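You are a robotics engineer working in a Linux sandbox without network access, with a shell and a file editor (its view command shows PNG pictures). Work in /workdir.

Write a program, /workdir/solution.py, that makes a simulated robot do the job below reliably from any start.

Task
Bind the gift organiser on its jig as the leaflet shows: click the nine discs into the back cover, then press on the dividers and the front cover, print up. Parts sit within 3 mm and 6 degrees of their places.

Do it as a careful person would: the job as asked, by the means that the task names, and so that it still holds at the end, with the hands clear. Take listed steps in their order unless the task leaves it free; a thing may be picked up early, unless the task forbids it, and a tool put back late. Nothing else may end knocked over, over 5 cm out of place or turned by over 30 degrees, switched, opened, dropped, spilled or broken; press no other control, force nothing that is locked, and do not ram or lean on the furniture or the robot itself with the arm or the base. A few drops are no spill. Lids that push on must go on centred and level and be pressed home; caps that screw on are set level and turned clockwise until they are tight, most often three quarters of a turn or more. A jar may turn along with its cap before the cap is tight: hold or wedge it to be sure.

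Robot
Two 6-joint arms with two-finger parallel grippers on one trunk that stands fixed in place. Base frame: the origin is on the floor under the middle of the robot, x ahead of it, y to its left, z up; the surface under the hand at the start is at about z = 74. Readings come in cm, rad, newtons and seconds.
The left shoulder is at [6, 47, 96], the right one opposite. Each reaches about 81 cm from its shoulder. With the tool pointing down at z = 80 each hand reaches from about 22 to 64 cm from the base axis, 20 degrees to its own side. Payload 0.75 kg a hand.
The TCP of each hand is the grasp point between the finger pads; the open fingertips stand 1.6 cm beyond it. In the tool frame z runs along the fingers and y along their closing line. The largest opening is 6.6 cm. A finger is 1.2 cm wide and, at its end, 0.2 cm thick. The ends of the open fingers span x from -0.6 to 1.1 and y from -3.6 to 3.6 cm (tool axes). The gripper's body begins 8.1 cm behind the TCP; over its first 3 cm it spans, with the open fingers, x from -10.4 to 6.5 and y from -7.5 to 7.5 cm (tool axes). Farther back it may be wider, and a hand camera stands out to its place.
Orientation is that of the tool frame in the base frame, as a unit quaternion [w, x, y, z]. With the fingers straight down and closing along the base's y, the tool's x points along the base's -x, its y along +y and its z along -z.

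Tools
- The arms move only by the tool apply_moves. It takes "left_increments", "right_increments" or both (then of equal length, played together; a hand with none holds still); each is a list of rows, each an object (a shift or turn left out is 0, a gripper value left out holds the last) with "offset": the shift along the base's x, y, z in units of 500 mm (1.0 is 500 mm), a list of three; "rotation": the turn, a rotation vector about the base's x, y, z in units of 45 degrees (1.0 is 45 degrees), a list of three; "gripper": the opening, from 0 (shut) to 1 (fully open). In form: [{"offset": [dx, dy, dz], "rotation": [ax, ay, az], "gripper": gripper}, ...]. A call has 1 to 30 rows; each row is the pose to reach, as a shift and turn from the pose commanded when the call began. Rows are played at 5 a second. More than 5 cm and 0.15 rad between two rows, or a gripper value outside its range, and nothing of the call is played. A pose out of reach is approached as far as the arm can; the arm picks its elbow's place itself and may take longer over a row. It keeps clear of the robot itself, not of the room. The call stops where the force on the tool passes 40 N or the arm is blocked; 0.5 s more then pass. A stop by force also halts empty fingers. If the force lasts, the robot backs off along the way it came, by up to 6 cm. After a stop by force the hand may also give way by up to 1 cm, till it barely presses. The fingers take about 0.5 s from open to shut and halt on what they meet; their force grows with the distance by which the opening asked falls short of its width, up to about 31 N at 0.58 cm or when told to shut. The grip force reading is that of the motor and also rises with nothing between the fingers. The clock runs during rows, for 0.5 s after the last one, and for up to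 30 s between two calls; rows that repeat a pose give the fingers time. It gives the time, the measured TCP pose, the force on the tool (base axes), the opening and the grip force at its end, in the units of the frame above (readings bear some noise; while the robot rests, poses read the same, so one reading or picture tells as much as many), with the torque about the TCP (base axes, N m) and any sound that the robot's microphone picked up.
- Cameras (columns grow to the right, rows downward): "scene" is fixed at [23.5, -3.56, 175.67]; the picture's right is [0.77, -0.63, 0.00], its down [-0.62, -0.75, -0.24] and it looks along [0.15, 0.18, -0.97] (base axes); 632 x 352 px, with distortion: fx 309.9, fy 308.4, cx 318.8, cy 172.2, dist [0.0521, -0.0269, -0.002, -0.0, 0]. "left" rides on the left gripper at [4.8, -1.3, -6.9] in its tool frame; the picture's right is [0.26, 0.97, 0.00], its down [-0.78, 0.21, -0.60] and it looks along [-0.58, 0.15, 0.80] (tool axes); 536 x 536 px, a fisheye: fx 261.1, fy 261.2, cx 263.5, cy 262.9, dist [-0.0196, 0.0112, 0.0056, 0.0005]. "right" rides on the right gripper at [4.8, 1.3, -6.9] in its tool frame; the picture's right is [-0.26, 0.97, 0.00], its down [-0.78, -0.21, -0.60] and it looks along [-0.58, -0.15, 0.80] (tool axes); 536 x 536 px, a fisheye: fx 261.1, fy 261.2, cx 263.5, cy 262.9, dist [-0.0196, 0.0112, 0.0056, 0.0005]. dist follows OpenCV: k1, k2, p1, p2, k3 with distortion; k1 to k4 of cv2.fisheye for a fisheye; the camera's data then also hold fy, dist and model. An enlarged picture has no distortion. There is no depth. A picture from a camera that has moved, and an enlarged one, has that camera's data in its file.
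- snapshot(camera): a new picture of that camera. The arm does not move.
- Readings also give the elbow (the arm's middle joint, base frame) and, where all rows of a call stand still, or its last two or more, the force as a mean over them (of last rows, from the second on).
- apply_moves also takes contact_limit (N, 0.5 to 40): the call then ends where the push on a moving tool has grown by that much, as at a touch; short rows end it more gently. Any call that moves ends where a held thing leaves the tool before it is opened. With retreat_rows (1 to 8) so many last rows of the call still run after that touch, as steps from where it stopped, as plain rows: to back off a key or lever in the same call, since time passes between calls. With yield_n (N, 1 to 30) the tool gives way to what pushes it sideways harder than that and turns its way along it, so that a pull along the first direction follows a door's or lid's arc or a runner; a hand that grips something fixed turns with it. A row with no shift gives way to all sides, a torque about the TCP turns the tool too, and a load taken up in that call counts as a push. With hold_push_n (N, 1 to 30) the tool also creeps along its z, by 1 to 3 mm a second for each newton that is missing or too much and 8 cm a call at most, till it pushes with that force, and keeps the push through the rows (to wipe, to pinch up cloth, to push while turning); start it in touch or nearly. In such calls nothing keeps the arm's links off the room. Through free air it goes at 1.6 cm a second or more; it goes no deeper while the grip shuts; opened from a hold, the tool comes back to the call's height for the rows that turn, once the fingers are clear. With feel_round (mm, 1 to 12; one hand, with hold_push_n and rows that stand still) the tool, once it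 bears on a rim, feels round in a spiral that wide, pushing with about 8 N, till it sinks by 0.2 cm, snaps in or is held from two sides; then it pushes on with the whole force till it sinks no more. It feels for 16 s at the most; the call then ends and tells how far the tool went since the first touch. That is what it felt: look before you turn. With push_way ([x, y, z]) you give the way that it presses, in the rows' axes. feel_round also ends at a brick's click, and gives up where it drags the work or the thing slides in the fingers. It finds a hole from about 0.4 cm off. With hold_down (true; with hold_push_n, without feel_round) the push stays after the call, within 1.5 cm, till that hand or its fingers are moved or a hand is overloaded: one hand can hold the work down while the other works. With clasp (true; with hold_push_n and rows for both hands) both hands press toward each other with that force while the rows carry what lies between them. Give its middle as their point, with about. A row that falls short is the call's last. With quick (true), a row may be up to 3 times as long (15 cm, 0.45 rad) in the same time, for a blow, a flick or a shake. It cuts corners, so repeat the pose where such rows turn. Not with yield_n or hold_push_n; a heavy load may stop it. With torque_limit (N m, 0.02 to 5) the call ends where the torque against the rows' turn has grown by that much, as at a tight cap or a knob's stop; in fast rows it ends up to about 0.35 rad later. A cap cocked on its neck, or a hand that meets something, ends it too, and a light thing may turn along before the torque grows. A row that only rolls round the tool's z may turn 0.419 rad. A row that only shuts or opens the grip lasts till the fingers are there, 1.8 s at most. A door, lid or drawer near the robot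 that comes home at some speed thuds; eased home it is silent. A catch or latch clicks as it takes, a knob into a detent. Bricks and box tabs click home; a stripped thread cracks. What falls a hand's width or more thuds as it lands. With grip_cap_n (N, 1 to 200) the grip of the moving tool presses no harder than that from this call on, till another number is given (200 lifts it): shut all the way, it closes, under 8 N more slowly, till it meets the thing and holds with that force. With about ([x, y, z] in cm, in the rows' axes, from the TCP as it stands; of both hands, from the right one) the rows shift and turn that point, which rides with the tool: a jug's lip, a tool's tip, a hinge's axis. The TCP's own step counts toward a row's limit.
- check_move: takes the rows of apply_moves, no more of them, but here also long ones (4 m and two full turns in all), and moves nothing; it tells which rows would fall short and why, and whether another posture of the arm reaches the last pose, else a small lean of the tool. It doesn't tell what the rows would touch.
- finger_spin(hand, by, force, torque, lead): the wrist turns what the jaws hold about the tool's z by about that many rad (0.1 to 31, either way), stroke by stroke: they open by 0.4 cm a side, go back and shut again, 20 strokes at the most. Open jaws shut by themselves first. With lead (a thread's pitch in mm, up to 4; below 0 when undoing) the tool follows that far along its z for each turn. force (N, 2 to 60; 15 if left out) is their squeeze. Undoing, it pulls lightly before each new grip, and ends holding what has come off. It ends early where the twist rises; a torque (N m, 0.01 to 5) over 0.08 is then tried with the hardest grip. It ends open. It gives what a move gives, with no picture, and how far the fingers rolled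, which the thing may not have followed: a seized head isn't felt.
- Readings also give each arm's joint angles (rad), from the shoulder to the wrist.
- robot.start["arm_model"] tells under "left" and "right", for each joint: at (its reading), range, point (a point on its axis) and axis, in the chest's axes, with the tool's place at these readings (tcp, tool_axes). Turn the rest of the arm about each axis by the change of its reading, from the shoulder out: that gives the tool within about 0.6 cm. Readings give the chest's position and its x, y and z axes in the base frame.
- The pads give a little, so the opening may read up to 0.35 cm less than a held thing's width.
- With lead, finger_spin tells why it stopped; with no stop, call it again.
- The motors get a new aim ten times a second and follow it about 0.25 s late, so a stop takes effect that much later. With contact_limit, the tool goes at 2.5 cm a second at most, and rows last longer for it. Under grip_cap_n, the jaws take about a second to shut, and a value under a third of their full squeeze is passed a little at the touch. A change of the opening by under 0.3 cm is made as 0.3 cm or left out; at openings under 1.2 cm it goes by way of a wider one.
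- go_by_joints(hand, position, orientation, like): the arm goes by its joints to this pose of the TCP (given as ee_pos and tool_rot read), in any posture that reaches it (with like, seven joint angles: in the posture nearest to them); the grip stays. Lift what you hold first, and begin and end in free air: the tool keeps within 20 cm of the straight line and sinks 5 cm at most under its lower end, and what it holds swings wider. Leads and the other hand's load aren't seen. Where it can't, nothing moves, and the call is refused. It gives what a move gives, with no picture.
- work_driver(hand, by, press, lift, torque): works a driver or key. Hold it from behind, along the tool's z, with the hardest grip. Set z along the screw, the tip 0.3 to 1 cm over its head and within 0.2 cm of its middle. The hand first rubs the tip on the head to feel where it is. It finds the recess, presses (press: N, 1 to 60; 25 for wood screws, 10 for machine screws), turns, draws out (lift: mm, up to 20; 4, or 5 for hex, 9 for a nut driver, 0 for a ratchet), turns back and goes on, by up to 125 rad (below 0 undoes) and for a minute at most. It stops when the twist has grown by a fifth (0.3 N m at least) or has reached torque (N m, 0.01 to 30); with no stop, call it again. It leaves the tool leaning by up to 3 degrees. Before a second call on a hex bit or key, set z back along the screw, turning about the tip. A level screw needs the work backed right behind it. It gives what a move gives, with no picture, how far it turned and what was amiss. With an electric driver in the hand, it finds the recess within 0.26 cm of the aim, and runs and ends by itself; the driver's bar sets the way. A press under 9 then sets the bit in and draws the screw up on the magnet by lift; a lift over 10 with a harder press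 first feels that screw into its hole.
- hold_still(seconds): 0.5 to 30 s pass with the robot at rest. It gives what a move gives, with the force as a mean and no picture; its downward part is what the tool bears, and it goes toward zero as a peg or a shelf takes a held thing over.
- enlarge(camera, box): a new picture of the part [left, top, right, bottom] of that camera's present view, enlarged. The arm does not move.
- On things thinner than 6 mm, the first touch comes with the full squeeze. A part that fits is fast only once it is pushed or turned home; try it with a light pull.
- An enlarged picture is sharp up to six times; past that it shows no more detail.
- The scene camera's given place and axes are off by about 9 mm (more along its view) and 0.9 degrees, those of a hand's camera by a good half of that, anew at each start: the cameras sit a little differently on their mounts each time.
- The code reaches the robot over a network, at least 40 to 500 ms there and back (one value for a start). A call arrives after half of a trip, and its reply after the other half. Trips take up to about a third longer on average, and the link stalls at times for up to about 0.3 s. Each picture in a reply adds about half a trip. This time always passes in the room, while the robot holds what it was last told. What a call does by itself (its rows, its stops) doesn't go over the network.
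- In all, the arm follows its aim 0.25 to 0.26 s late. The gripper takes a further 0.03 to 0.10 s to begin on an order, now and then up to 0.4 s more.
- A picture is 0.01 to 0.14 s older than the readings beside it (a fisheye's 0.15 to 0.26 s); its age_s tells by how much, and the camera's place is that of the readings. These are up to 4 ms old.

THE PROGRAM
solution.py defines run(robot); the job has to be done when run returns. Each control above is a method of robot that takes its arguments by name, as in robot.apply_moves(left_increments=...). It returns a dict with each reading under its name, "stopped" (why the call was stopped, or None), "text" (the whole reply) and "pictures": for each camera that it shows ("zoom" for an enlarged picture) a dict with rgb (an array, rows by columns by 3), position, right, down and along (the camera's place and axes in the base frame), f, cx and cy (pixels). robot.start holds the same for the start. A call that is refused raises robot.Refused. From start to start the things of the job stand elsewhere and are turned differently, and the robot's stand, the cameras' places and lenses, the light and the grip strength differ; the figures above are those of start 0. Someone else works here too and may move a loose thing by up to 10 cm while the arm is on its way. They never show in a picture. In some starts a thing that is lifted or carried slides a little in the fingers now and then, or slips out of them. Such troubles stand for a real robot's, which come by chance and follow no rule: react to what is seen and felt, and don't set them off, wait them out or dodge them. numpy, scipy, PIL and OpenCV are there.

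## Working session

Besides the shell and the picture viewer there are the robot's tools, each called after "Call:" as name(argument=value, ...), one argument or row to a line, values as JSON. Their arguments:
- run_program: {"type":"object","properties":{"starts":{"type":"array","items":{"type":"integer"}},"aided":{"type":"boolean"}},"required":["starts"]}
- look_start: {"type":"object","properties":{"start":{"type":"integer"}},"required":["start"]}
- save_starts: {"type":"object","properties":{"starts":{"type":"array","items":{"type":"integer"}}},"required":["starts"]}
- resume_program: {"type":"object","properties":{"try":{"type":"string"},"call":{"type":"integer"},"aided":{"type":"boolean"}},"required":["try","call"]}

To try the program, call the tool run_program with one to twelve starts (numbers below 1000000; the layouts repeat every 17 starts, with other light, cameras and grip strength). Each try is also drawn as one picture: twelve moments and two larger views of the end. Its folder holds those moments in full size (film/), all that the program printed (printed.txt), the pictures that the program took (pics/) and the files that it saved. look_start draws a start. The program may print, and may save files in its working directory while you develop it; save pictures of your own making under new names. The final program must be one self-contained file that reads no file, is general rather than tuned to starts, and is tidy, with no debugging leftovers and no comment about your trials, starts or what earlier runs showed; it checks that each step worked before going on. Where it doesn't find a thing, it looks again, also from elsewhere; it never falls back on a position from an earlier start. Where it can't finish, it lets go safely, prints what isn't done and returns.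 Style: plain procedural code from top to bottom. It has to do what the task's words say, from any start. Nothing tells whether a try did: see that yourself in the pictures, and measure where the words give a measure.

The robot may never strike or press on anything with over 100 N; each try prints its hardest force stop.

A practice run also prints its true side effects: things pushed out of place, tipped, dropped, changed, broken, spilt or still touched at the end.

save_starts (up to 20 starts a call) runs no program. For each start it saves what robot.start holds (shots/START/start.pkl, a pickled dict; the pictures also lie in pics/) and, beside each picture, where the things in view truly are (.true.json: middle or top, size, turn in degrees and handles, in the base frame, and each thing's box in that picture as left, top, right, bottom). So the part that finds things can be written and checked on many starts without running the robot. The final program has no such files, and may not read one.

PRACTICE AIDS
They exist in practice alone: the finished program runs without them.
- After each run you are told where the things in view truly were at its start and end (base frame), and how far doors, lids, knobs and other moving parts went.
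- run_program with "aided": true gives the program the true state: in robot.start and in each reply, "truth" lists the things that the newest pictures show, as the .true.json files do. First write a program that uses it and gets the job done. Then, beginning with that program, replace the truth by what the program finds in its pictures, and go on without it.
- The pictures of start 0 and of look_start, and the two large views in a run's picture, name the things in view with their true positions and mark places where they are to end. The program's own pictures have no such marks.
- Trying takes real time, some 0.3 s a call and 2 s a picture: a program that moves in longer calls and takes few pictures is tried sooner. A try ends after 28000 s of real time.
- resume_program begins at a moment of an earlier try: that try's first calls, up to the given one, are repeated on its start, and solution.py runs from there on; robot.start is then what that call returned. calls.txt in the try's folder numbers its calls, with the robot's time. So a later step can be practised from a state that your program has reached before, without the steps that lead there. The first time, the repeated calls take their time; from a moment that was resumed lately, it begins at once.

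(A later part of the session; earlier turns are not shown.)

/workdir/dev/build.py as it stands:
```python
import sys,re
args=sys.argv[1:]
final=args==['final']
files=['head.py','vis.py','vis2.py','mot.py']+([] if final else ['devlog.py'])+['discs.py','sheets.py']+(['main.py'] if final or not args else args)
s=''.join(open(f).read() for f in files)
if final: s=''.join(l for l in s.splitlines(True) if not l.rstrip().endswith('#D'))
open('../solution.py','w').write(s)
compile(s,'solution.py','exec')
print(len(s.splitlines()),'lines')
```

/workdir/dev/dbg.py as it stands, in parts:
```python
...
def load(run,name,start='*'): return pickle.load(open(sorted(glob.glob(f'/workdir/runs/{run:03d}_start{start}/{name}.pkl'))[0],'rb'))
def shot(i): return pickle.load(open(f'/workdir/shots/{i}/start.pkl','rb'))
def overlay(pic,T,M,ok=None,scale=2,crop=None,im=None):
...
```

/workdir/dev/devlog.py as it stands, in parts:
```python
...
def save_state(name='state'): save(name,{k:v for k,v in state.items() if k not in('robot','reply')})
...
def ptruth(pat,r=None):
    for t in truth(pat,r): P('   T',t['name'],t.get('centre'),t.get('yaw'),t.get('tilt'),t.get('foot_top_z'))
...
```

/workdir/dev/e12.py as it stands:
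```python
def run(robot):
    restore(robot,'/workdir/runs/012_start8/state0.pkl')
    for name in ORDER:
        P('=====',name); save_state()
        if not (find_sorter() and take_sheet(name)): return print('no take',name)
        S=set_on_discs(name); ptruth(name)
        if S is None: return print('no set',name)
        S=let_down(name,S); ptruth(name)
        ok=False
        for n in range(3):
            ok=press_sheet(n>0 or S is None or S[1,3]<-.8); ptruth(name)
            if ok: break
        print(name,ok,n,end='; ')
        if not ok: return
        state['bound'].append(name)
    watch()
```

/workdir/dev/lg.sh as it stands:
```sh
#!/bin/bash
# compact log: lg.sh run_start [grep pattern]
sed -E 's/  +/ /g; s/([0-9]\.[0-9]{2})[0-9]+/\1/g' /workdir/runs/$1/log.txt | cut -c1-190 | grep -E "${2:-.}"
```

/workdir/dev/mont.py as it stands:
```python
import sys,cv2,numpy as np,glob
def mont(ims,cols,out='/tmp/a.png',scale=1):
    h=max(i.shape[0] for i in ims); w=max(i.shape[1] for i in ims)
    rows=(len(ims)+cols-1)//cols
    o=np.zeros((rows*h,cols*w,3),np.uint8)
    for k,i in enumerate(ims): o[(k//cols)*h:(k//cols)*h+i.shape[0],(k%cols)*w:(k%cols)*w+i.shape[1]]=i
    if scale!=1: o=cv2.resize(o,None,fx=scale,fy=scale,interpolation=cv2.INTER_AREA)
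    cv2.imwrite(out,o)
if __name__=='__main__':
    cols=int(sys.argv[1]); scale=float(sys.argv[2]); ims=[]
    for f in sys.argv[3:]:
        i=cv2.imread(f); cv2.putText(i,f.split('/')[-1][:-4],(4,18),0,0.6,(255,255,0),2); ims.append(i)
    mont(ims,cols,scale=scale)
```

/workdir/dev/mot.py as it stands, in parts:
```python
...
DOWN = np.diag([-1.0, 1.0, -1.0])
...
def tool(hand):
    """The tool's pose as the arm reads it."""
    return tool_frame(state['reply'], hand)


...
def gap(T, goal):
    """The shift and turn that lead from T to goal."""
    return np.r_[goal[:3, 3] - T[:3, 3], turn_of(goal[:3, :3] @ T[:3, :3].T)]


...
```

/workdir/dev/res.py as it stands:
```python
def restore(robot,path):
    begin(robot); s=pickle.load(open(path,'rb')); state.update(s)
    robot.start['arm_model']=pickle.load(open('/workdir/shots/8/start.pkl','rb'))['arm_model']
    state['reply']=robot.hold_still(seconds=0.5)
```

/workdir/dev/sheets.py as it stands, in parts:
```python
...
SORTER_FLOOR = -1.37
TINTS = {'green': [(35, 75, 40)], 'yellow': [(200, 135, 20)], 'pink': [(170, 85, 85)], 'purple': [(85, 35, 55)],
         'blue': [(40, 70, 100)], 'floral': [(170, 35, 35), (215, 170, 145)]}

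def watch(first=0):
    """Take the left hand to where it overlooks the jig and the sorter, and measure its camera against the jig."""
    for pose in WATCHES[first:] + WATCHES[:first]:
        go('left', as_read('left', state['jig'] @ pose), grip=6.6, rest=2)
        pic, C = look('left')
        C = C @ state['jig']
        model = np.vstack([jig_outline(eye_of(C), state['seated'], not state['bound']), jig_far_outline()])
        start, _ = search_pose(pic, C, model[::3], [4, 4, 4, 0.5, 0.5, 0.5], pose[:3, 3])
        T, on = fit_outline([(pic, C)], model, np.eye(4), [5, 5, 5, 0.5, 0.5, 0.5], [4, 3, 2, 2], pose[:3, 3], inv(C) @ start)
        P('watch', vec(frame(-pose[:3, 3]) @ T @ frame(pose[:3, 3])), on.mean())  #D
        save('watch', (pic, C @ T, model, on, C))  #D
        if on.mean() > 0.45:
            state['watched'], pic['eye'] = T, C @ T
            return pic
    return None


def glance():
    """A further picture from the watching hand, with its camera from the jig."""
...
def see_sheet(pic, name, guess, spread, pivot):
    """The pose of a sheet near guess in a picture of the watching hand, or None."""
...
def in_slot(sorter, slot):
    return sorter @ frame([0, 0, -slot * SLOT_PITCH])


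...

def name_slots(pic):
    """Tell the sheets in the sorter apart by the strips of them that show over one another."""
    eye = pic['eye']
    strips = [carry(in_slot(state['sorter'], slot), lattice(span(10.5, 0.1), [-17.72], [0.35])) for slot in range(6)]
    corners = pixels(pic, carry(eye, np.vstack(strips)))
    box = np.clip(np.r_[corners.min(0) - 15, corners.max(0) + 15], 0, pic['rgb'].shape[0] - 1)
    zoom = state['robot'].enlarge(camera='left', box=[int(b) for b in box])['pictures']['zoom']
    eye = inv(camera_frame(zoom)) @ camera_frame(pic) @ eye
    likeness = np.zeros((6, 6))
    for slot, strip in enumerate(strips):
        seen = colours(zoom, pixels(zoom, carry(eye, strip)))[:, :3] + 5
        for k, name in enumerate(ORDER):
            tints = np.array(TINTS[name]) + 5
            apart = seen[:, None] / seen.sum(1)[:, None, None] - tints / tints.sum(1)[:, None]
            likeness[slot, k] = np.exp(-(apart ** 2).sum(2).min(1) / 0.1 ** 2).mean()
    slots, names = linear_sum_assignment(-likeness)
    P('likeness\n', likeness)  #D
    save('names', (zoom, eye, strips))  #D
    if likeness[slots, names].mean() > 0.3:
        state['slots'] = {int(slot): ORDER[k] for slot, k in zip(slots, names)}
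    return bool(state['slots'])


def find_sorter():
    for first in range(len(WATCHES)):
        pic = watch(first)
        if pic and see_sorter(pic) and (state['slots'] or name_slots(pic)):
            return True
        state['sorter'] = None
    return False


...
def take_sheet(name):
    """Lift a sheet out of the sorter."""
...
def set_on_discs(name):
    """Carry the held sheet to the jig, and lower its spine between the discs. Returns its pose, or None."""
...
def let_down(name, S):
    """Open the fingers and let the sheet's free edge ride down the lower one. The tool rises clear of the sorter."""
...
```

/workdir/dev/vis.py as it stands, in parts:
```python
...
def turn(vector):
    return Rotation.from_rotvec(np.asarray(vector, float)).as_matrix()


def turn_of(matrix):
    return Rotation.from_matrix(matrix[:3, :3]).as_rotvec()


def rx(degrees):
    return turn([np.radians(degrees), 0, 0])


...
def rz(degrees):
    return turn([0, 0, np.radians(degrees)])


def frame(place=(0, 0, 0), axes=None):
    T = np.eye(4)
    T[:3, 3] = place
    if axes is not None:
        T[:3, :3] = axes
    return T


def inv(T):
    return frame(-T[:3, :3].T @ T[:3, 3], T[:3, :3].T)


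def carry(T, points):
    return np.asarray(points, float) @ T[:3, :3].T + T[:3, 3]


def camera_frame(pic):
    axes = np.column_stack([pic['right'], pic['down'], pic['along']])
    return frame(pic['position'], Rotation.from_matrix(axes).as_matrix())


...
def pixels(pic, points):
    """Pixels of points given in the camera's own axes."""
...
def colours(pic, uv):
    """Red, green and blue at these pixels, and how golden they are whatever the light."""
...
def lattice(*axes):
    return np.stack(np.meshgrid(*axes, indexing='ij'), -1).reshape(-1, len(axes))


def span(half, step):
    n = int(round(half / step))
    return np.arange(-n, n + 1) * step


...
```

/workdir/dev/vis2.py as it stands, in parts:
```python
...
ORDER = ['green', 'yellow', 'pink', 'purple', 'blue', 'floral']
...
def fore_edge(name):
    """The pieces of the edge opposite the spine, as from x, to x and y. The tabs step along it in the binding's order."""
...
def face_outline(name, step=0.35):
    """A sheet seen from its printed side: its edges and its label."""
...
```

```bash
cd /workdir/dev && python3 - <<'EOF'
s=open('sheets.py').read()
a=s.index("TINTS = {"); b=s.index("def watch(")
s=s[:a]+'''TINTS = {'green': [(30, 51, 32)], 'yellow': [(186, 122, 34)], 'pink': [(115, 63, 53)], 'purple': [(69, 32, 34)],
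         'blue': [(38, 47, 61)], 'floral': [(160, 115, 93), (110, 40, 27)]}


'''+s[b:]
a=s.index("def name_slots("); b=s.index("def find_sorter(")
s=s[:a]+'''def name_slots(pic):
    """Tell the sheets in the sorter apart by the colours of the strips and tabs that show over one another."""
    strip = lattice(span(10.5, 0.2), [-17.72], [0.35])
    corners = pixels(pic, carry(pic['eye'], np.vstack([carry(in_slot(state['sorter'], slot), strip) for slot in (0, 5)])))
    box = np.clip(np.r_[corners.min(0) - 15, corners.max(0) + 15], 0, pic['rgb'].shape[0] - 1)
    zoom = state['robot'].enlarge(camera='left', box=[int(b) for b in box])['pictures']['zoom']
    eye = inv(camera_frame(zoom)) @ camera_frame(pic) @ pic['eye']

    def shades(slot, points):
        return np.log(colours(zoom, pixels(zoom, carry(eye @ in_slot(state['sorter'], slot), points)))[:, :3] + 8)

    tints = {name: np.log(np.array(TINTS[name]) + 8) for name in ORDER}
    light = np.mean([np.median(shades(k, strip), 0) - tints[name].mean(0) for k, name in enumerate(ORDER)], 0)
    likeness = np.zeros((6, 6))
    for slot, k in np.ndindex(6, 6):
        a, b, _ = min(fore_edge(ORDER[k]), key=lambda piece: piece[2])
        for points in (strip, lattice(np.linspace(a, b, 40), [-18.3, -18.7], [0.35])):
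            apart = (shades(slot, points) - light)[:, None] - tints[ORDER[k]]
            likeness[slot, k] += np.exp(-(apart.var(2) / 0.1 ** 2 + apart.mean(2) ** 2 / 0.5 ** 2).min(1)).mean() / 2
    slots, names = linear_sum_assignment(-likeness)
    P('likeness\\n', likeness)  #D
    save('names', (zoom, eye, state['sorter']))  #D
    if likeness[slots, names].mean() > 0.3:
        state['slots'] = {int(slot): ORDER[k] for slot, k in zip(slots, names)}
    return bool(state['slots'])


'''+s[b:]
open('sheets.py','w').write(s)
EOF
cat > t.py <<'EOF'
from dbg import *
src=open('sheets.py').read()
UPRIGHT=np.eye(3);DOWN=np.eye(3)
exec(src[:src.index('def find_sorter')])
def P(*a): print(*a)
def save(*a): pass
zoom,eye,strips=load(20,'names0'); st=load(20,'state1')
class R:
    def enlarge(s,**k): return {'pictures':{'zoom':zoom}}
state=dict(robot=R(),sorter=st['sorter'],slots={})
zoom['eye']=eye
name_slots(zoom); print(state['slots'])
EOF
python3 t.py; ./lg.sh 020_start8 '=====|sheet |corner|T |laid|lifted|snap' | head -70
```

```text
likeness
 [[0.    0.745 0.097 0.216 0.    0.052]
 [0.    0.28  0.107 0.558 0.315 0.05 ]
 [0.299 0.    0.03  0.254 0.565 0.034]
 [0.504 0.    0.358 0.053 0.098 0.088]
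 [0.061 0.    0.607 0.083 0.046 0.264]
 [0.038 0.    0.238 0.016 0.    0.399]]
{0: 'yellow', 1: 'purple', 2: 'blue', 3: 'green', 4: 'pink', 5: 'floral'}
===== green
sheet None [-91.24 -0.12 -0.02 -0.04 -28.89 -1.27] 0.93 [-1.24 -0.06 -0.09 -0.05 -0.1 -0.1 ]
sheet yellow [-91.21 -0.03 -0.08 -0.05 -28.88 -1.26] 0.93 [-1.21 0.1 -0.07 -0.01 -0.11 0.01]
corner [-1.81 -1.53 0.25 -0.23 0.35 0. ] 0.58 lean 0.07 0.68
lifted [ 0.44 -0.06 -0.1 -0.3 0.6 0.23]
sheet green [-61.38 0.49 0.19 -0.35 -0.89 6.04] 0.73 [-3.38 0.32 0.38 -0.23 0.55 0.15]
sheet green [-57.33 -0.48 0.31 -0.02 -0.09 4.42] 0.78 [ 0.11 0.05 -0.04 0.02 -0.01 -0.07]
sheet green [-57.4 -0.06 0.13 0.03 -0.31 3.45] 0.85 [ 0.26 -0.09 -0.01 0.01 -0.01 -0.04]
sheet green [-57.68 0.13 -0.09 0.12 -0.6 1.91] 0.92 [ 0.27 0.07 0.03 0.01 -0.05 -0.03]
sheet green [-57.92 -0.05 -0.05 0.07 -0.56 1.18] 0.90 [ 0.06 -0.02 0.02 0. 0.02 0.01]
 T green budget divider [39.5, 12.1, 86.0] -90.0 56 [78.0, 93.9]
laid [-0.15 0.16 -0.21 0.41 0.22 0.12]
sheet green [-0.51 0.19 -1.71 0.02 -0.73 0.34] 0.92 [ 2.49 0.24 -1.71 0.02 -0.28 -0.09]
 T green budget divider [39.2, 7.5, 77.0] -92.0 1 [76.7, 77.2]
 T green budget divider [39.2, 7.5, 77.0] -92.0 1 [76.7, 77.2]
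 501.9 l [ 0. 0. -0.45] 4 p [40.78 14.1 78.57] F [-1.0, -5.6, 22.8] w 0.0 22.8 heard: snap
 T green budget divider [39.4, 7.9, 76.8] -90.0 0 [76.8, 76.9]
===== yellow
sheet yellow [-90.92 0.2 -0.23 -0. -28.86 -1.26] 0.94 [-0.92 0.24 -0.02 0.06 -0.11 -0.03]
sheet yellow [-90.87 0.07 -0.18 -0.01 -28.86 -1.24] 0.93 [-0.87 -0.11 -0.07 -0.02 -0.13 -0.01]
corner [ 0.67 -0.2 0.18 0.18 -0.03 -0.2 ] 0.56 lean 0.01 0.69
lifted [ 0.26 0.17 0.3 -0.33 0.72 0.43]
sheet yellow [-60.1 0.78 0.58 -0.01 -1.12 5.96] 0.82 [-2.1 0.39 0.85 0.24 0.42 -0.45]
sheet yellow [-57.43 -0.14 0.27 -0.05 -0.13 4.4 ] 0.80 [-0.12 0.09 0.08 0.03 0. -0.08]
sheet yellow [-58.08 -0.04 -0.05 0.03 -0.56 3.2 ] 0.85 [-0.01 -0.11 -0.1 -0. 0.02 0.03]
sheet yellow [-58.2 -0. -0.24 0.1 -0.53 1.83] 0.87 [ 0.05 -0.04 0.02 0.01 0.01 -0.05]
sheet yellow [-57.66 -0.17 -0.02 -0.07 -0.44 1.38] 0.88 [ 0.37 -0.08 -0.05 -0.01 -0.03 -0.03]
sheet yellow [-57.9 -0.13 0.08 -0.07 -0.36 0.84] 0.88 [-0.31 0.1 -0.04 -0. 0.01 0. ]
 T yellow gifts divider [39.4, 12.3, 85.7] -90.0 56 [77.7, 93.7]
laid [ 0.02 0.15 -0.63 0.35 0.15 0.19]
sheet yellow [-0.1 -0.05 -0.42 -0.03 -0.45 0.46] 0.95 [ 2.9 -0.04 -0.42 -0.03 0.01 -0.16]
 T yellow gifts divider [39.3, 7.8, 77.1] -91.0 0 [77.1, 77.2]
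 580.8 l [ 0. 0. -0.45] 4 p [40.93 14.54 78.8 ] F [-4.7, 6.0, 27.8] w 0.0 25.3 heard: snap
 T yellow gifts divider [39.4, 7.8, 77.0] -90.0 0 [77.0, 77.1]
===== pink
sheet pink [-89.83 -0.03 -0.13 0.01 -31.89 -1.23] 0.87 [ 0.17 -0.1 -0.1 0.03 -0.14 -0.19]
sheet pink [-89.78 0.01 -0.17 -0.02 -31.89 -1.24] 0.88 [ 0.22 0.05 -0.1 -0.03 -0.13 -0.01]
corner [-1. 0.68 0.53 0. 0.07 0.59] 0.51 lean 1.09 0.29
```

```bash
cd /workdir/dev && sed -i 's/S is None or S\[1,3\]<-.8/S is None or carry(S,[[-10,0,0],[10,0,0]])[:,1].min()<-.7/' e12.py && python3 build.py res.py e12.py
```

```text
1073 lines
```

Call:
resume_program(
  try="012_start8",
  call=258,
  aided=true,
)

```text
start 8: the program ran to its end; ended at 970 s after 325 calls; force stops 0; side effects: none; picture: runs/021_start8/film.png
truly, at the start (base frame, cm): gold binding disc middle [31.9, 38.4, 76.3], turned -85.0 degrees; gold binding disc middle [32.3, 33.2, 76.3], turned -85.0 degrees; gold binding disc middle [32.7, 28.0, 76.3], turned -85.0 degrees; gold binding disc middle [38.8, 39.0, 76.3], turned -85.0 degrees; gold binding disc middle [39.3, 33.8, 76.3], turned -85.0 degrees; gold binding disc middle [39.7, 28.6, 76.3], turned -85.0 degrees; gold binding disc middle [45.8, 39.5, 76.3], turned -85.0 degrees; gold binding disc middle [46.2, 34.4, 76.3], turned -85.0 degrees; gold binding disc middle [46.7, 29.2, 76.3], turned -85.0 degrees; green budget divider middle [39.4, -19.9, 84.7], turned 90.0 degrees; yellow gifts divider middle [39.4, -10.9, 84.7], turned 90.0 degrees; pink cards divider middle [39.4, -22.9, 84.7], turned 90.0 degrees; purple party divider middle [39.4, -13.9, 84.7], turned 90.0 degrees; blue menu divider middle [39.4, -16.9, 84.7], turned 90.0 degrees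; floral front cover middle [39.4, -26.0, 84.7], turned -90.0 degrees; red check back cover middle [39.4, 7.8, 76.7], turned -90.0 degrees
truly, at the end (base frame, cm): gold binding disc middle [44.6, 17.8, 77.2], turned -90.0 degrees; gold binding disc middle [36.9, 17.8, 77.2], turned -90.0 degrees; gold binding disc middle [29.3, 17.8, 77.2], turned -90.0 degrees; gold binding disc middle [47.1, 17.8, 77.2], turned -90.0 degrees; gold binding disc middle [39.5, 17.8, 77.2], turned -90.0 degrees; gold binding disc middle [31.9, 17.8, 77.2], turned -89.0 degrees; gold binding disc middle [49.6, 17.8, 77.2], turned -90.0 degrees; gold binding disc middle [42.0, 17.8, 77.2], turned -90.0 degrees; gold binding disc middle [34.4, 17.8, 77.2], turned -90.0 degrees; green budget divider middle [39.5, 7.8, 77.1], turned -90.0 degrees; yellow gifts divider middle [39.4, 7.8, 77.3], turned -90.0 degrees; pink cards divider middle [39.4, 7.8, 77.5], turned -90.0 degrees; purple party divider middle [39.5, 7.8, 77.6], turned -90.0 degrees; blue menu divider middle [39.3, 7.7, 77.8], turned -91.0 degrees; floral front cover middle [39.9, 10.6, 78.6], turned -104.0 degrees; red check back cover middle [39.5, 7.8, 77.0], turned -90.0 degrees
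green True 0; yellow True 0; pink True 0; purple True 0; blue True 2; floral False 2;
```

```bash
cd /workdir/dev && ./lg.sh 021_start8 '=====|sheet |corner|T |laid|lifted|snap' | sed -n '31,200p'
```

```text
 556.3 l [ 0. 0. -0.45] 4 p [41.01 14.47 78.78] F [-3.4, 5.1, 28.6] w 0.0 23.6 heard: snap
 T yellow gifts divider [39.4, 7.8, 77.0] -90.0 0 [76.9, 77.1]
===== pink
sheet purple [-89.81 0.12 -0.2 0.03 -31.91 -1.24] 0.92 [ 0.19 0.09 -0.05 0.05 -0.13 -0.23]
sheet purple [-89.79 0.17 -0.3 -0.01 -31.9 -1.22] 0.91 [ 0.21 0.1 -0.09 -0.04 -0.15 0.01]
corner [ 0.53 0.19 0.53 -0.02 -0.13 0. ] 0.49 lean 0.05 0.61
lifted [ 0.04 -0.15 0.88 -0.33 0.68 0.33]
sheet pink [-58.92 1.01 0.13 0.06 -0.54 6.74] 0.75 [-0.92 0.78 0.58 0.23 0.09 0.16]
sheet pink [-57.84 0.17 0.01 0.11 -0.36 4.42] 0.82 [-0.31 -0.03 0.14 0.05 0.03 -0.1 ]
sheet pink [-57.97 -0.29 -0.12 0.19 -0.47 3.24] 0.86 [ 0.22 -0.04 -0.18 -0. -0.01 -0.03]
sheet pink [-58.04 -0.29 -0.12 0.04 -0.49 2.96] 0.86 [-0.07 0.02 0.11 0.01 0.01 0.02]
sheet pink [-57.81 -0.33 0.01 -0.02 -0.42 1.9 ] 0.88 [ 0.32 0.11 0.03 0.03 -0.04 -0.03]
sheet pink [-57.74 0.14 0.18 -0.08 -0.55 1.09] 0.86 [ 0.16 -0.22 -0.02 -0.03 0.02 -0.02]
 T pink cards divider [39.4, 12.0, 85.8] -90.0 56 [77.8, 93.8]
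laid [ 0.46 0.32 -0.61 0.78 -0.23 0.42]
sheet pink [ 0.01 -0.28 -0.36 -0.01 -0.45 0.69] 0.93 [ 3.01 -0.27 -0.37 -0.01 0. -0.13]
 T pink cards divider [39.4, 7.8, 77.3] -90.0 0 [77.2, 77.4]
 632.6 l [ 0. 0. -0.45] 4 p [41.03 14.62 78.95] F [-0.4, 0.4, 14.8] w 0.0 23.6 heard: snap
 T pink cards divider [39.4, 7.8, 77.2] -90.0 0 [77.1, 77.3]
===== purple
sheet purple [-87.03 -0.35 0.44 0.04 -31.69 -0.86] 0.85 [ 2.97 -0.81 0.07 0.07 -0.5 -0.22]
sheet purple [-89.78 -0.33 0.26 0.04 -32.15 -1.22] 0.93 [ 0.22 0.13 -0.05 -0.02 -0.15 -0.03]
corner [ 0.15 1.11 0.48 -0.12 -0.12 0.6 ] 0.42 lean 1.62 0.42
lifted [-0.3 -0.21 0.86 -0.46 0.63 0.17]
sheet purple [-59.08 1.71 -0.74 0.06 -0.37 6.06] 0.75 [-1.09 1.77 0.17 0.12 0.82 0.14]
sheet purple [-58.47 0.28 0.14 -0.14 -0.43 3.79] 0.78 [-0.25 0.04 0.07 0.03 0.02 -0.01]
sheet purple [-57.61 -0.04 -0.23 0.07 -0.38 3.57] 0.77 [ 0.05 0.01 0.12 -0. 0.01 -0. ]
sheet purple [-57.56 -0.3 -0.02 -0.01 -0.41 2.98] 0.79 [ 0.17 -0.04 -0.13 0.02 0.02 -0.03]
sheet purple [-58.12 0.34 0.15 -0.11 -0.59 1.78] 0.78 [ 0.12 0.05 -0.06 0.02 -0.01 0. ]
sheet purple [-57.25 0.18 0.05 -0. -0.18 1.12] 0.84 [ 0.33 -0.08 0.04 0.01 0.08 -0.09]
 T purple party divider [39.5, 12.3, 85.8] -90.0 57 [77.8, 93.9]
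laid [ 0.41 -0.05 -0.7 0.5 -0.19 0.31]
sheet purple [ 1.1 0.01 -0.2 0.01 -0.3 1.35] 0.78 [ 4.1 0.02 -0.2 0.01 0.13 0.34]
 T purple party divider [39.4, 7.8, 77.5] -90.0 0 [77.4, 77.5]
 712.7 l [ 0. 0. -0.45] 4 p [40.9 14.67 79.1 ] F [-5.7, 4.2, 29.8] w 0.0 23.0 heard: snap
 T purple party divider [39.4, 7.8, 77.4] -90.0 0 [77.3, 77.4]
===== blue
sheet blue [-90.79 0.73 -0.87 0.24 -35.24 -1.28] 0.91 [-0.79 1.39 -0.08 0.17 -0.08 0.08]
sheet blue [-90.75 0.75 -0.88 0.19 -35.26 -1.34] 0.91 [-0.75 0.02 -0.09 -0.05 -0.03 -0.04]
corner [ 0.61 -1.34 -0.79 0.11 0.13 -0.78] 0.59 lean -0.01 0.63
lifted [ 0.1 -0.13 0.19 -0.18 0.64 0.4 ]
sheet blue [-58.88 0.69 0.38 -0.2 -0.56 6.36] 0.74 [-0.88 0.4 0.64 -0.02 0.4 -0.12]
sheet blue [-57.42 -0.24 0.61 -0.14 -0.19 4.6 ] 0.85 [ 0.38 0.02 0.01 0.06 -0.06 -0.07]
sheet blue [-57.74 -0.41 -0.07 0.03 -0.33 3.15] 0.89 [ 0.07 -0.22 -0.05 -0. 0.02 -0.04]
sheet blue [-58.02 0.04 -0.14 -0.01 -0.47 1.85] 0.90 [ 0.03 0.1 -0.07 -0.01 0. -0.04]
sheet blue [-57.22 0.03 0.18 -0.02 -0.21 1.39] 0.84 [ 0.64 -0.04 -0.04 0. 0.02 -0.02]
 T blue menu divider [39.5, 12.3, 86.1] -89.0 56 [78.1, 94.1]
laid [ 0.53 0.16 -0.67 0.54 -0.22 0.34]
sheet blue [-2.37 3.25 -8.17 0.01 -0.49 1.65] 0.94 [ 0.63 3.47 -8.09 0.01 -0.06 0.43]
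 T blue menu divider [38.1, 7.8, 78.7] -98.0 5 [77.4, 80.0]
 T blue menu divider [38.4, 7.8, 78.6] -96.0 4 [77.4, 79.9]
 T blue menu divider [39.2, 7.6, 78.0] -92.0 3 [77.4, 78.6]
 836.1 l [0. 2. 0.] 12 p [40.69 13.91 79.4 ] F [11.0, -16.0, 6.9] w 0.0 24.6 heard: snap
 T blue menu divider [39.3, 7.7, 77.8] -91.0 2 [77.4, 78.2]
===== floral
sheet floral [-91.05 0.2 -0.46 0.48 -45.05 -1.62] 0.66 [-1.05 -0.62 -0.17 0.46 0.25 -0.73]
sheet floral [-91.02 0.51 -0.78 0.44 -45.11 -1.65] 0.67 [-1.02 0.4 -0.18 -0.04 0.29 -0.07]
corner [0.8 0.7 1.47 0.25 0.18 0.75] 0.65 lean 0.00 0.66
lifted [-0.1 -0.64 0.68 -0.45 0.46 0.14]
sheet floral [-59.14 -3.94 4.12 -1.76 -0.58 6.13] 0.52 [-1.19 -5.21 1.62 -1.24 0.44 -0.94]
sheet floral [-57.97 -1.06 -0.06 -0.06 -0.67 4. ] 0.54 [ 0.07 -0.38 -0.56 -0.11 0.05 -0.52]
sheet floral [-57.48 -0.47 -0.34 0.2 -0.49 3.19] 0.55 [ 0.56 -0.41 -0.28 -0.02 0.03 -0.19]
sheet floral [-56.57 -0.59 -0.46 0.11 -0.12 3.04] 0.58 [ 1.02 -0.47 -0.58 -0.07 0.12 -0.13]
sheet floral [-58.34 1.52 -0.79 -0.13 -0.74 1.5 ] 0.55 [-0.24 1.8 0.06 -0.06 0.37 -0.26]
 T floral front cover [40.6, 12.6, 87.0] -90.0 57 [78.1, 95.9]
laid [ 0.17 0.31 -0.65 0.29 0.03 0.36]
sheet floral [-6.72 0.17 -0.58 0.49 0.12 1.4 ] 0.48 [-3.72 0.18 -0.57 0.49 0.57 0.01]
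sheet floral [-4.29 -0.08 -0.13 0.59 -0.53 1.54] 0.57 [-1.29 -0.08 -0.13 0.59 -0.08 0.11]
sheet floral [-4.6 -0.34 0.21 0.47 0.01 1.31] 0.50 [-1.6 -0.35 0.2 0.47 0.47 -0.09]
 T floral front cover [39.6, 8.6, 78.7] -105.0 1 [78.4, 79.0]
 T floral front cover [39.6, 8.4, 78.7] -105.0 1 [78.4, 79.0]
 T floral front cover [39.8, 9.4, 78.7] -105.0 1 [78.4, 79.0]
 T floral front cover [39.9, 10.6, 78.6] -104.0 2 [78.2, 79.1]
```

View /workdir/runs/021_start8/film.png

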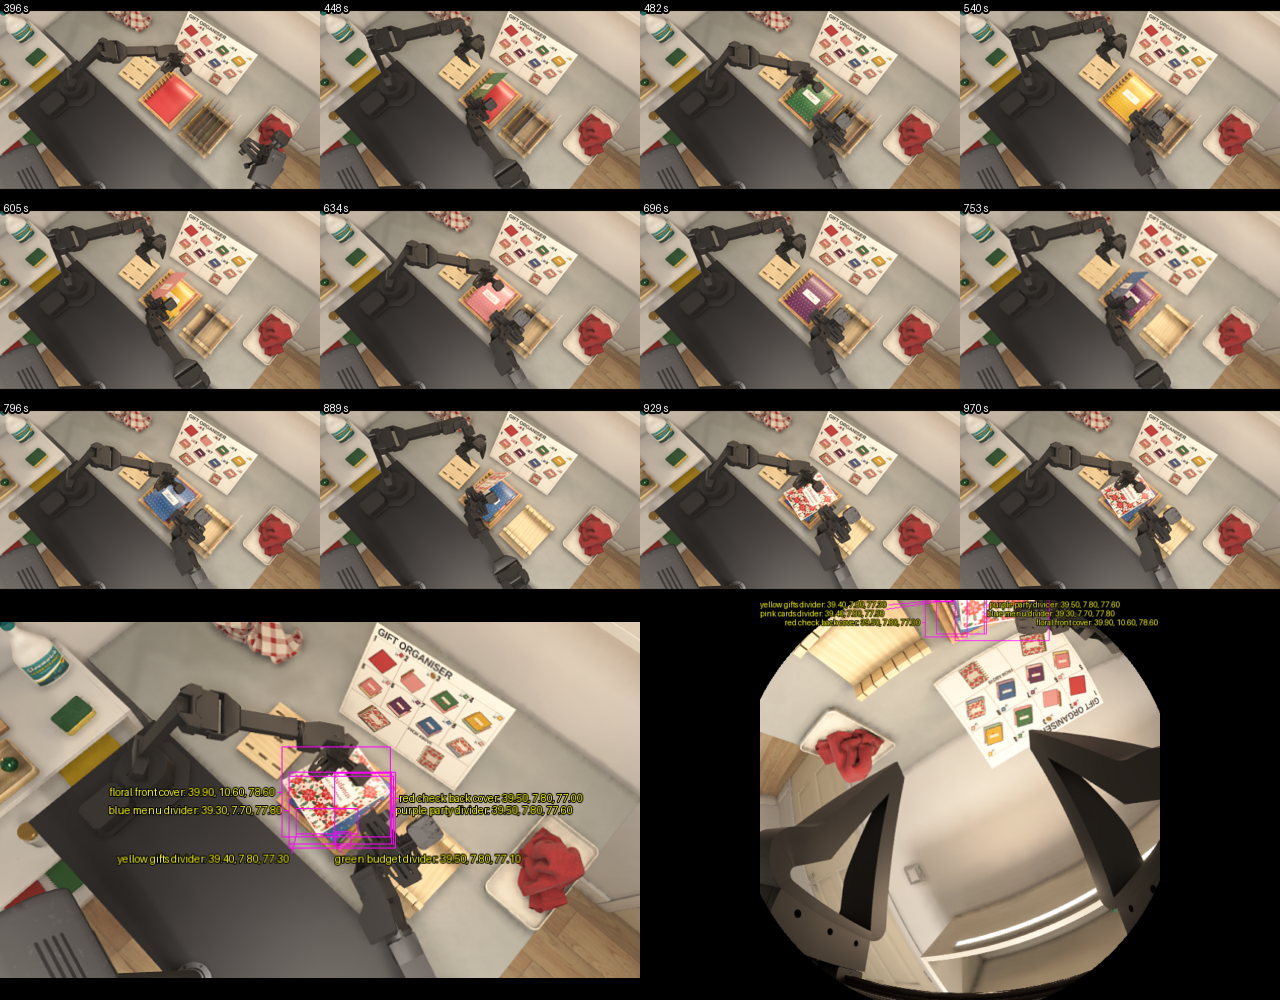

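```bash
cd /workdir/dev && ./lg.sh 021_start8 | grep -B2 -A1 '=====' | cut -c1-100; grep -n -E ' (713|714|715|716|838|839|840)\.' ../runs/021_start8/calls.txt | cut -c1-120 | head; cat > t.py <<'EOF'
from dbg import *
import os
ims=[]
fs=sorted(glob.glob('/workdir/runs/021_start8/sheet*.pkl'),key=lambda f:int(f.split('sheet')[-1][:-4]))
L=[(f,pickle.load(open(f,'rb'))) for f in fs]
L=[(f,d) for f,d in L if d[3]=='floral']
print([os.path.basename(f) for f,d in L])
for f,(pic,eye,S,name,on,guess,spread,pivot) in [L[0],L[3],L[-1]]:
    ims.append(overlay(pic,eye@S,face_outline(name),on[0],crop=(110,20,450,360)))
mont(ims,3,scale=.7)
EOF
python3 t.py
```

```text
===== green
 402.4 l [ 0.52 -4. 0.7 ] 9 g6.6 p [ 40.95 20.85 102.8 ] F [3.7, -2.4, 4.9] w 6.58 0.2 
--
 481.4 l [ 0.49 -0.49 8.05] 3 p [40.81 14.66 82.46] F [-0.9, 1.8, -6.2] w 0.0 22.2 
 T green budget divider [39.5, 7.8, 76.8] -90.0 0 [76.8, 76.9]
===== yellow
 484.6 l [ 0.1 6.4 18.98] 9 g6.6 p [ 41.72 20.32 101.93] F [-0.2, -0.5, -7.3] w 6.61 0.1 
--
 557.7 l [ 0.44 -0.45 8.09] 3 p [40.88 14.55 83.29] F [-1.7, 0.7, -6.0] w 0.0 23.6 
 T yellow gifts divider [39.4, 7.8, 77.0] -90.0 0 [76.9, 77.1]
===== pink
 560.9 l [ 0.03 6.5 18.14] 9 g6.6 p [ 41.47 20.4 101.89] F [3.3, -3.2, -5.6] w 6.55 0.1 
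--
 634.1 l [ 0.51 -0.5 8.12] 3 p [41.09 14.77 84.27] F [-1.6, -0.1, -6.6] w 0.0 23.6 
 T pink cards divider [39.4, 7.8, 77.2] -90.0 0 [77.1, 77.3]
===== purple
 637.2 l [-0.09 6.37 17.16] 9 g6.6 p [ 41.68 20.58 101.93] F [6.2, -4.0, -3.3] w 6.55 0.1 
--
 714.1 l [ 0.73 -0.44 8.16] 3 p [40.98 14.62 83.49] F [-1.4, 1.0, -6.6] w 0.0 23.3 
 T purple party divider [39.4, 7.8, 77.4] -90.0 0 [77.3, 77.4]
===== blue
 717.3 l [-0.07 6.43 17.94] 9 g6.6 p [ 41.49 20.53 101.81] F [-0.4, -1.1, -6.4] w 6.61 0.0 
--
 845.8 l [ 0.66 -1.38 8.08] 3 p [41.09 14.21 82.78] F [-0.8, 1.8, -6.5] w 0.0 24.8 
 T blue menu divider [39.3, 7.7, 77.8] -91.0 2 [77.4, 78.2]
===== floral
 849.0 l [-0.11 6.91 18.66] 9 g6.6 p [ 41.43 20.5 101.93] F [-0.1, -0.6, -7.0] w 6.61 0.1 
435:435 714.1 s apply_moves
436:436 714.5 s snapshot
507:507 839.4 s apply_moves
['sheet42.pkl', 'sheet43.pkl', 'sheet44.pkl', 'sheet45.pkl', 'sheet46.pkl', 'sheet47.pkl', 'sheet48.pkl', 'sheet49.pkl', 'sheet50.pkl', 'sheet51.pkl']
```

View /tmp/a.png

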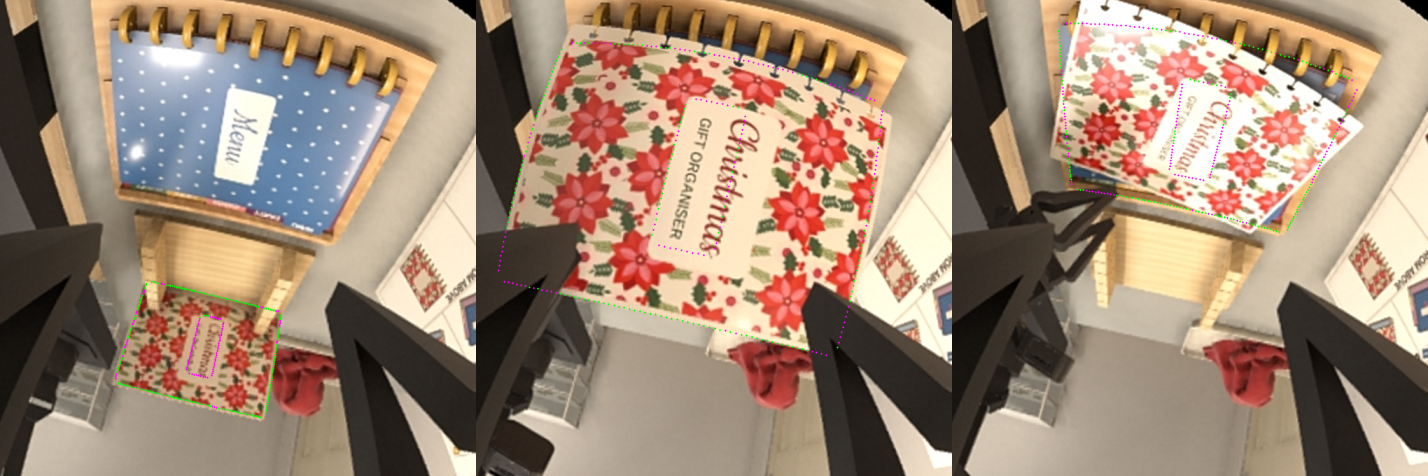

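```bash
cd /workdir/dev && cat > e13.py <<'EOF'
def run(robot):
    restore(robot,'/workdir/runs/021_start8/state4.pkl')
    name='blue'
    if not (find_sorter() and take_sheet(name)): return print('no take',name)
    S=set_on_discs(name); ptruth(name); save_state(); save('S',S); P('CLOCK',state['reply']['clock'])
    global play
    old=play
    def play2(hand,steps,grip=None,**o):
        if len(steps)<20: return old(hand,steps,grip,**o)
        steps=np.array(steps); G=S; prev=np.zeros(6); start=tool('right')
        for i in range(0,24,2):
            rows=[np.r_[s[:3]-prev[:3],turn_of(turn(s[3:])@turn(prev[3:]).T)] for s in steps[i:i+2]]
            old(hand,rows,grip[i:i+2]); prev=steps[i+1]
            P('err',gap(start,tool('right'))-prev)
            G2=see_sheet(glance(),name,G@frame(axes=rx(5)),[4,2,2,.4,.4,.3],(0,0,0)); G=G if G2 is None else G2
            P('ends',carry(G,[[-11,0,0],[11,0,0]]).ravel())
    play=play2
    let_down(name,S)
EOF
python3 build.py res.py e13.py
```

```text
1075 lines
```

Call:
resume_program(
  try="021_start8",
  call=435,
  aided=true,
)

```text
start 8: the program ran to its end; ended at 796 s after 55 calls; force stops 0; side effects: none; picture: runs/022_start8/film.png
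truly, at the start (base frame, cm): gold binding disc middle [31.9, 38.4, 76.3], turned -85.0 degrees; gold binding disc middle [32.3, 33.2, 76.3], turned -85.0 degrees; gold binding disc middle [32.7, 28.0, 76.3], turned -85.0 degrees; gold binding disc middle [38.8, 39.0, 76.3], turned -85.0 degrees; gold binding disc middle [39.3, 33.8, 76.3], turned -85.0 degrees; gold binding disc middle [39.7, 28.6, 76.3], turned -85.0 degrees; gold binding disc middle [45.8, 39.5, 76.3], turned -85.0 degrees; gold binding disc middle [46.2, 34.4, 76.3], turned -85.0 degrees; gold binding disc middle [46.7, 29.2, 76.3], turned -85.0 degrees; green budget divider middle [39.4, -19.9, 84.7], turned 90.0 degrees; yellow gifts divider middle [39.4, -10.9, 84.7], turned 90.0 degrees; pink cards divider middle [39.4, -22.9, 84.7], turned 90.0 degrees; purple party divider middle [39.4, -13.9, 84.7], turned 90.0 degrees; blue menu divider middle [39.4, -16.9, 84.7], turned 90.0 degrees; floral front cover middle [39.4, -26.0, 84.7], turned -90.0 degrees; red check back cover middle [39.4, 7.8, 76.7], turned -90.0 degrees
truly, at the end (base frame, cm): gold binding disc middle [44.5, 17.8, 77.2], turned -90.0 degrees; gold binding disc middle [36.9, 17.8, 77.2], turned -90.0 degrees; gold binding disc middle [29.3, 17.8, 77.2], turned -90.0 degrees; gold binding disc middle [47.1, 17.8, 77.2], turned -90.0 degrees; gold binding disc middle [39.4, 17.8, 77.2], turned -90.0 degrees; gold binding disc middle [31.8, 17.8, 77.2], turned -89.0 degrees; gold binding disc middle [49.6, 17.8, 77.2], turned -90.0 degrees; gold binding disc middle [42.0, 17.8, 77.2], turned -90.0 degrees; gold binding disc middle [34.4, 17.8, 77.2], turned -90.0 degrees; green budget divider middle [39.5, 7.8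, 76.8], turned -90.0 degrees; yellow gifts divider middle [39.4, 7.8, 77.0], turned -90.0 degrees; pink cards divider middle [39.4, 7.8, 77.2], turned -90.0 degrees; purple party divider middle [39.4, 7.8, 77.4], turned -90.0 degrees; blue menu divider middle [38.2, 8.0, 78.7], turned -98.0 degrees; floral front cover middle [39.7, -26.4, 84.7], turned 90.0 degrees; red check back cover middle [39.4, 7.8, 76.7], turned -90.0 degrees
```

```bash
cd /workdir/dev && ./lg.sh 022_start8 'CLOCK|err|ends|sheet blue' | cut -c1-75 | tail -42; grep -n snapshot ../runs/022_start8/calls.txt | tail -16 | head -4; cat > t.py <<'EOF'
from dbg import *
fs=sorted(glob.glob('/workdir/runs/022_start8/sheet*.pkl'),key=lambda f:int(f.split('sheet')[-1][:-4]))
L=[pickle.load(open(f,'rb')) for f in fs][-14:]
mont([np.ascontiguousarray(d[0]['rgb'][0:290,110:440,::-1]) for d in L[:12]],4)
EOF
python3 t.py
```

```text
sheet blue [-57.8 0.02 0.36 -0.13 -0.37 4.16] 0.82 [-0.09 0.25 0.16 0.02 0.
sheet blue [-58.62 0.07 -0.29 0.15 -0.67 3.03] 0.83 [-0.39 -0.06 0.04 0.05 
sheet blue [-57.86 -0.18 -0.13 0.09 -0.38 2.28] 0.89 [ 0.19 -0.05 0.04 0.03
sheet blue [-57.95 -0.2 -0.07 0.06 -0.48 1.35] 0.86 [-0.08 -0.05 0.03 -0.01
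CLOCK 756.7
err [-0.22 0.21 -0.2 0.01 0.01 0.01]
sheet blue [-52.32 0.64 -0.41 0.08 -0.24 0.68] 0.77 [ 0.63 0.88 0.07 0.01 0
ends [-10.92 -0.12 0.75 11.08 -0.36 0.6 ]
err [-0.27 0.16 -0.74 -0. 0.01 0.01]
sheet blue [-45.62 0.83 -0.54 0.08 -0.17 0.74] 0.75 [ 1.7 0.23 -0.01 0.01 -
ends [-10.92 -0.02 0.85 11.08 -0.33 0.64]
err [-0.27 0.08 -0.75 -0. 0.01 0. ]
sheet blue [-38.64 0.07 0.16 0. -0.18 0.9 ] 0.80 [ 1.98 -0.91 0.45 -0.08 -0
ends [-11. -0.2 0.92 11. -0.16 0.88]
err [-0.34 0.1 -0.62 -0. 0.01 0. ]
sheet blue [-32.56 0.92 -0.51 0.05 -0.15 1.08] 0.88 [ 1.08 0.98 -0.39 0.04 
ends [-10.95 -0.01 1.22 11.04 -0.29 0.94]
err [-0.2 0.19 -0.16 0.01 0.01 0.01]
sheet blue [-29.19 0.87 -0.4 0.07 -0.21 1.06] 0.90 [-1.62 -0.06 0.12 0.02 -
ends [-10.93 -0.09 1.2 11.07 -0.32 0.92]
err [-0.19 0.14 0.15 0.01 0.01 0. ]
sheet blue [-26.36 0.09 -0.18 0.08 -0.32 0.89] 0.91 [-2.17 -0.8 0.08 0.02 -
ends [-10.92 -0.28 0.89 11.08 -0.36 0.88]
err [-0.19 0.13 0.22 0.01 0.01 0.01]
sheet blue [-20.97 0.37 -0.29 0.08 -0.28 0.97] 0.94 [ 0.39 0.3 -0.05 -0. 0.
ends [-10.92 -0.22 1.03 11.08 -0.35 0.91]
err [-0.14 -0.17 -0.07 0. 0.01 0. ]
sheet blue [-1.99 3.23 -7.54 0.04 -0.28 1.72] 0.92 [13.97 3.9 -6.74 -0.04 -
ends [-10.84 1.17 2.32 10.93 -1.73 1.13]
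err [-0.2 0.01 0.17 0.01 0.01 0. ]
sheet blue [-0.61 1.83 -7.57 0.06 -0.28 1.93] 0.93 [-3.54 -1.31 0.04 0.01 0
ends [-10.83 1.17 2.28 10.96 -1.73 1.59]
err [-0.22 -0.28 -0.22 -0. 0.01 0. ]
sheet blue [-0.55 1.81 -7.56 0.06 -0.28 1.95] 0.93 [-4.94 -0.01 0.02 -0.01 
ends [-10.84 1.17 2.29 10.96 -1.72 1.61]
err [-0.25 -0.02 -0.35 -0. 0.01 0. ]
sheet blue [-0.54 1.8 -7.55 0.06 -0.27 1.96] 0.93 [-4.99 -0.01 0.01 -0. 0. 
ends [-10.84 1.17 2.29 10.96 -1.72 1.62]
err [-0.31 -0.15 -0.9 -0.01 0.01 0. ]
sheet blue [-0.56 1.79 -7.55 0.06 -0.28 1.95] 0.93 [-5.02 -0.01 0. -0. -0. 
ends [-10.84 1.17 2.29 10.96 -1.72 1.61]
sheet blue [-0.71 1.74 -7.5 0.04 -0.29 1.91] 0.93 [ 2.28 1.93 -7.45 0.04 0.
459:459 754.0 s snapshot
461:461 757.0 s snapshot
462:462 758.2 s snapshot
465:465 762.2 s snapshot
```

View /tmp/a.png

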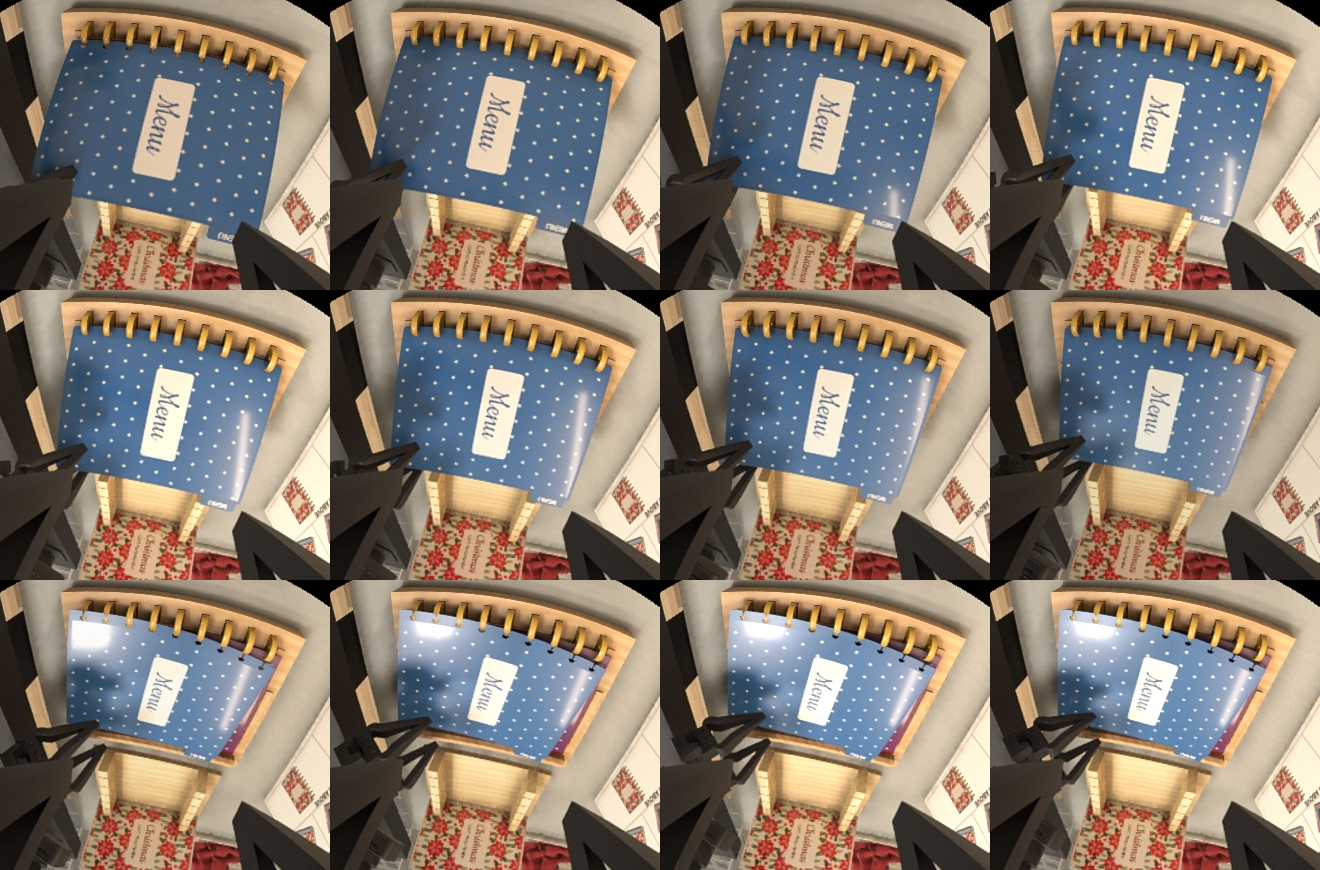

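```bash
cd /workdir/dev; cat kin.py; cat > ik.py <<'EOF'
from dbg import *
AM=shot(8)['arm_model']
JO=[0,1,3,4,5,6]
def fk(hand,q,full=False):
    arm=AM[hand]; T=np.eye(4); pts=[];axs=[]
    for j,a in zip(JO,q):
        p,ax=np.array(arm['point'][j]),np.array(arm['axis'][j])
        pts.append(carry(T,p)); axs.append(T[:3,:3]@ax)
        T=T@frame(p,turn(ax*(a-arm['at'][j])))@frame(-p)
    E=T@frame(arm['tcp'],np.array(arm['tool_axes']).T)
    J=np.vstack([np.cross(axs,E[:3,3]-np.array(pts)).T,np.array(axs).T])
    E=frame([0,0,96])@E
    return (E,J,np.array(pts)+[0,0,96]) if full else (E,J)
def ik(hand,G,q=None):
    rng=np.array(AM[hand]['range'])[JO]
    q=np.array(AM[hand]['at'])[JO] if q is None else q.copy()
    for _ in range(150):
        E,J=fk(hand,q); e=np.r_[G[:3,3]-E[:3,3],20*turn_of(G[:3,:3]@E[:3,:3].T)]
        J=J*np.r_[1,1,1,20,20,20][:,None]
        d=np.linalg.solve(J.T@J+2*np.eye(6),J.T@e); q=np.clip(q+d/max(1,np.abs(d).max()/.2),rng[:,0],rng[:,1])
        if np.linalg.norm(e)<.01: break
    pts=fk(hand,q,True)[2]
    return q,np.linalg.norm(e),np.linalg.norm(pts[3]-pts[1])
DOWN=np.diag([-1.,1,-1]); UPRIGHT=rz(-90)@DOWN
if __name__=='__main__':
    print(np.array(AM['right']['range'])[JO].T)
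    E,J,p=fk('right',np.array(AM['right']['at'])[JO],True); print(E,p,np.linalg.norm(np.diff(np.vstack([p,E[:3,3]]),axis=0),axis=1))
    for i in range(17):
        t=json.load(open(glob.glob(f'/workdir/shots/{i}/pics/*scene.true.json')[0]))
        t=t if isinstance(t,list) else t.get('things',t)
        d={x['name'].split()[0]:x for x in t}
        c,y=d['red']['centre'],d['yellow']
        print(i,c[0],round(c[1]+9.95,2),'sorter',np.round(np.array(y['centre'][:2])-[c[0],c[1]+9.95],1),y['yaw'])
EOF
python3 ik.py
```

```text
from dbg import *
JJ=[0,1,3,4,5,6]
def fk(m,q):
    T=frame((0,0,96)); pts=[];axs=[]
    for j in JJ:
        p=np.array(m['point'][j]);a=np.array(m['axis'][j]);a=a/np.linalg.norm(a)
        pts.append(carry(T,p));axs.append(T[:3,:3]@a)
        T=T@frame(p)@frame(axes=turn(a*(q[j]-m['at'][j])))@frame(-p)
    T=T@frame(m['tcp'],Rotation.from_matrix(np.array(m['tool_axes']).T).as_matrix())
    axs=np.array(axs);J=np.vstack([np.cross(axs,T[:3,3]-np.array(pts)).T,axs.T])
    return T,J
[[-3.054 -1.815  0.035 -3.054 -1.833 -3.054]
 [ 3.054  1.222  3.107  3.054  2.199  3.054]]
[[-1.    -0.002 -0.009 35.35 ]
 [-0.002  1.    -0.014 -0.98 ]
 [ 0.009 -0.014 -1.    97.74 ]
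 [ 0.     0.     0.     1.   ]] [[  6.   -47.    91.2 ]
 [  6.   -47.    96.  ]
 [ 19.59 -25.71 113.25]
 [ 30.22  -9.04 116.22]
 [ 35.54  -0.7  117.71]
 [ 35.44  -0.85 107.23]] [ 4.8   30.586 19.993 10.004 10.482  9.491]Traceback (most recent call last):
  File "/workdir/dev/ik.py", line 32, in <module>
    c,y=d['red']['centre'],d['yellow']
        ~^^^^^^^
KeyError: 'red'
```

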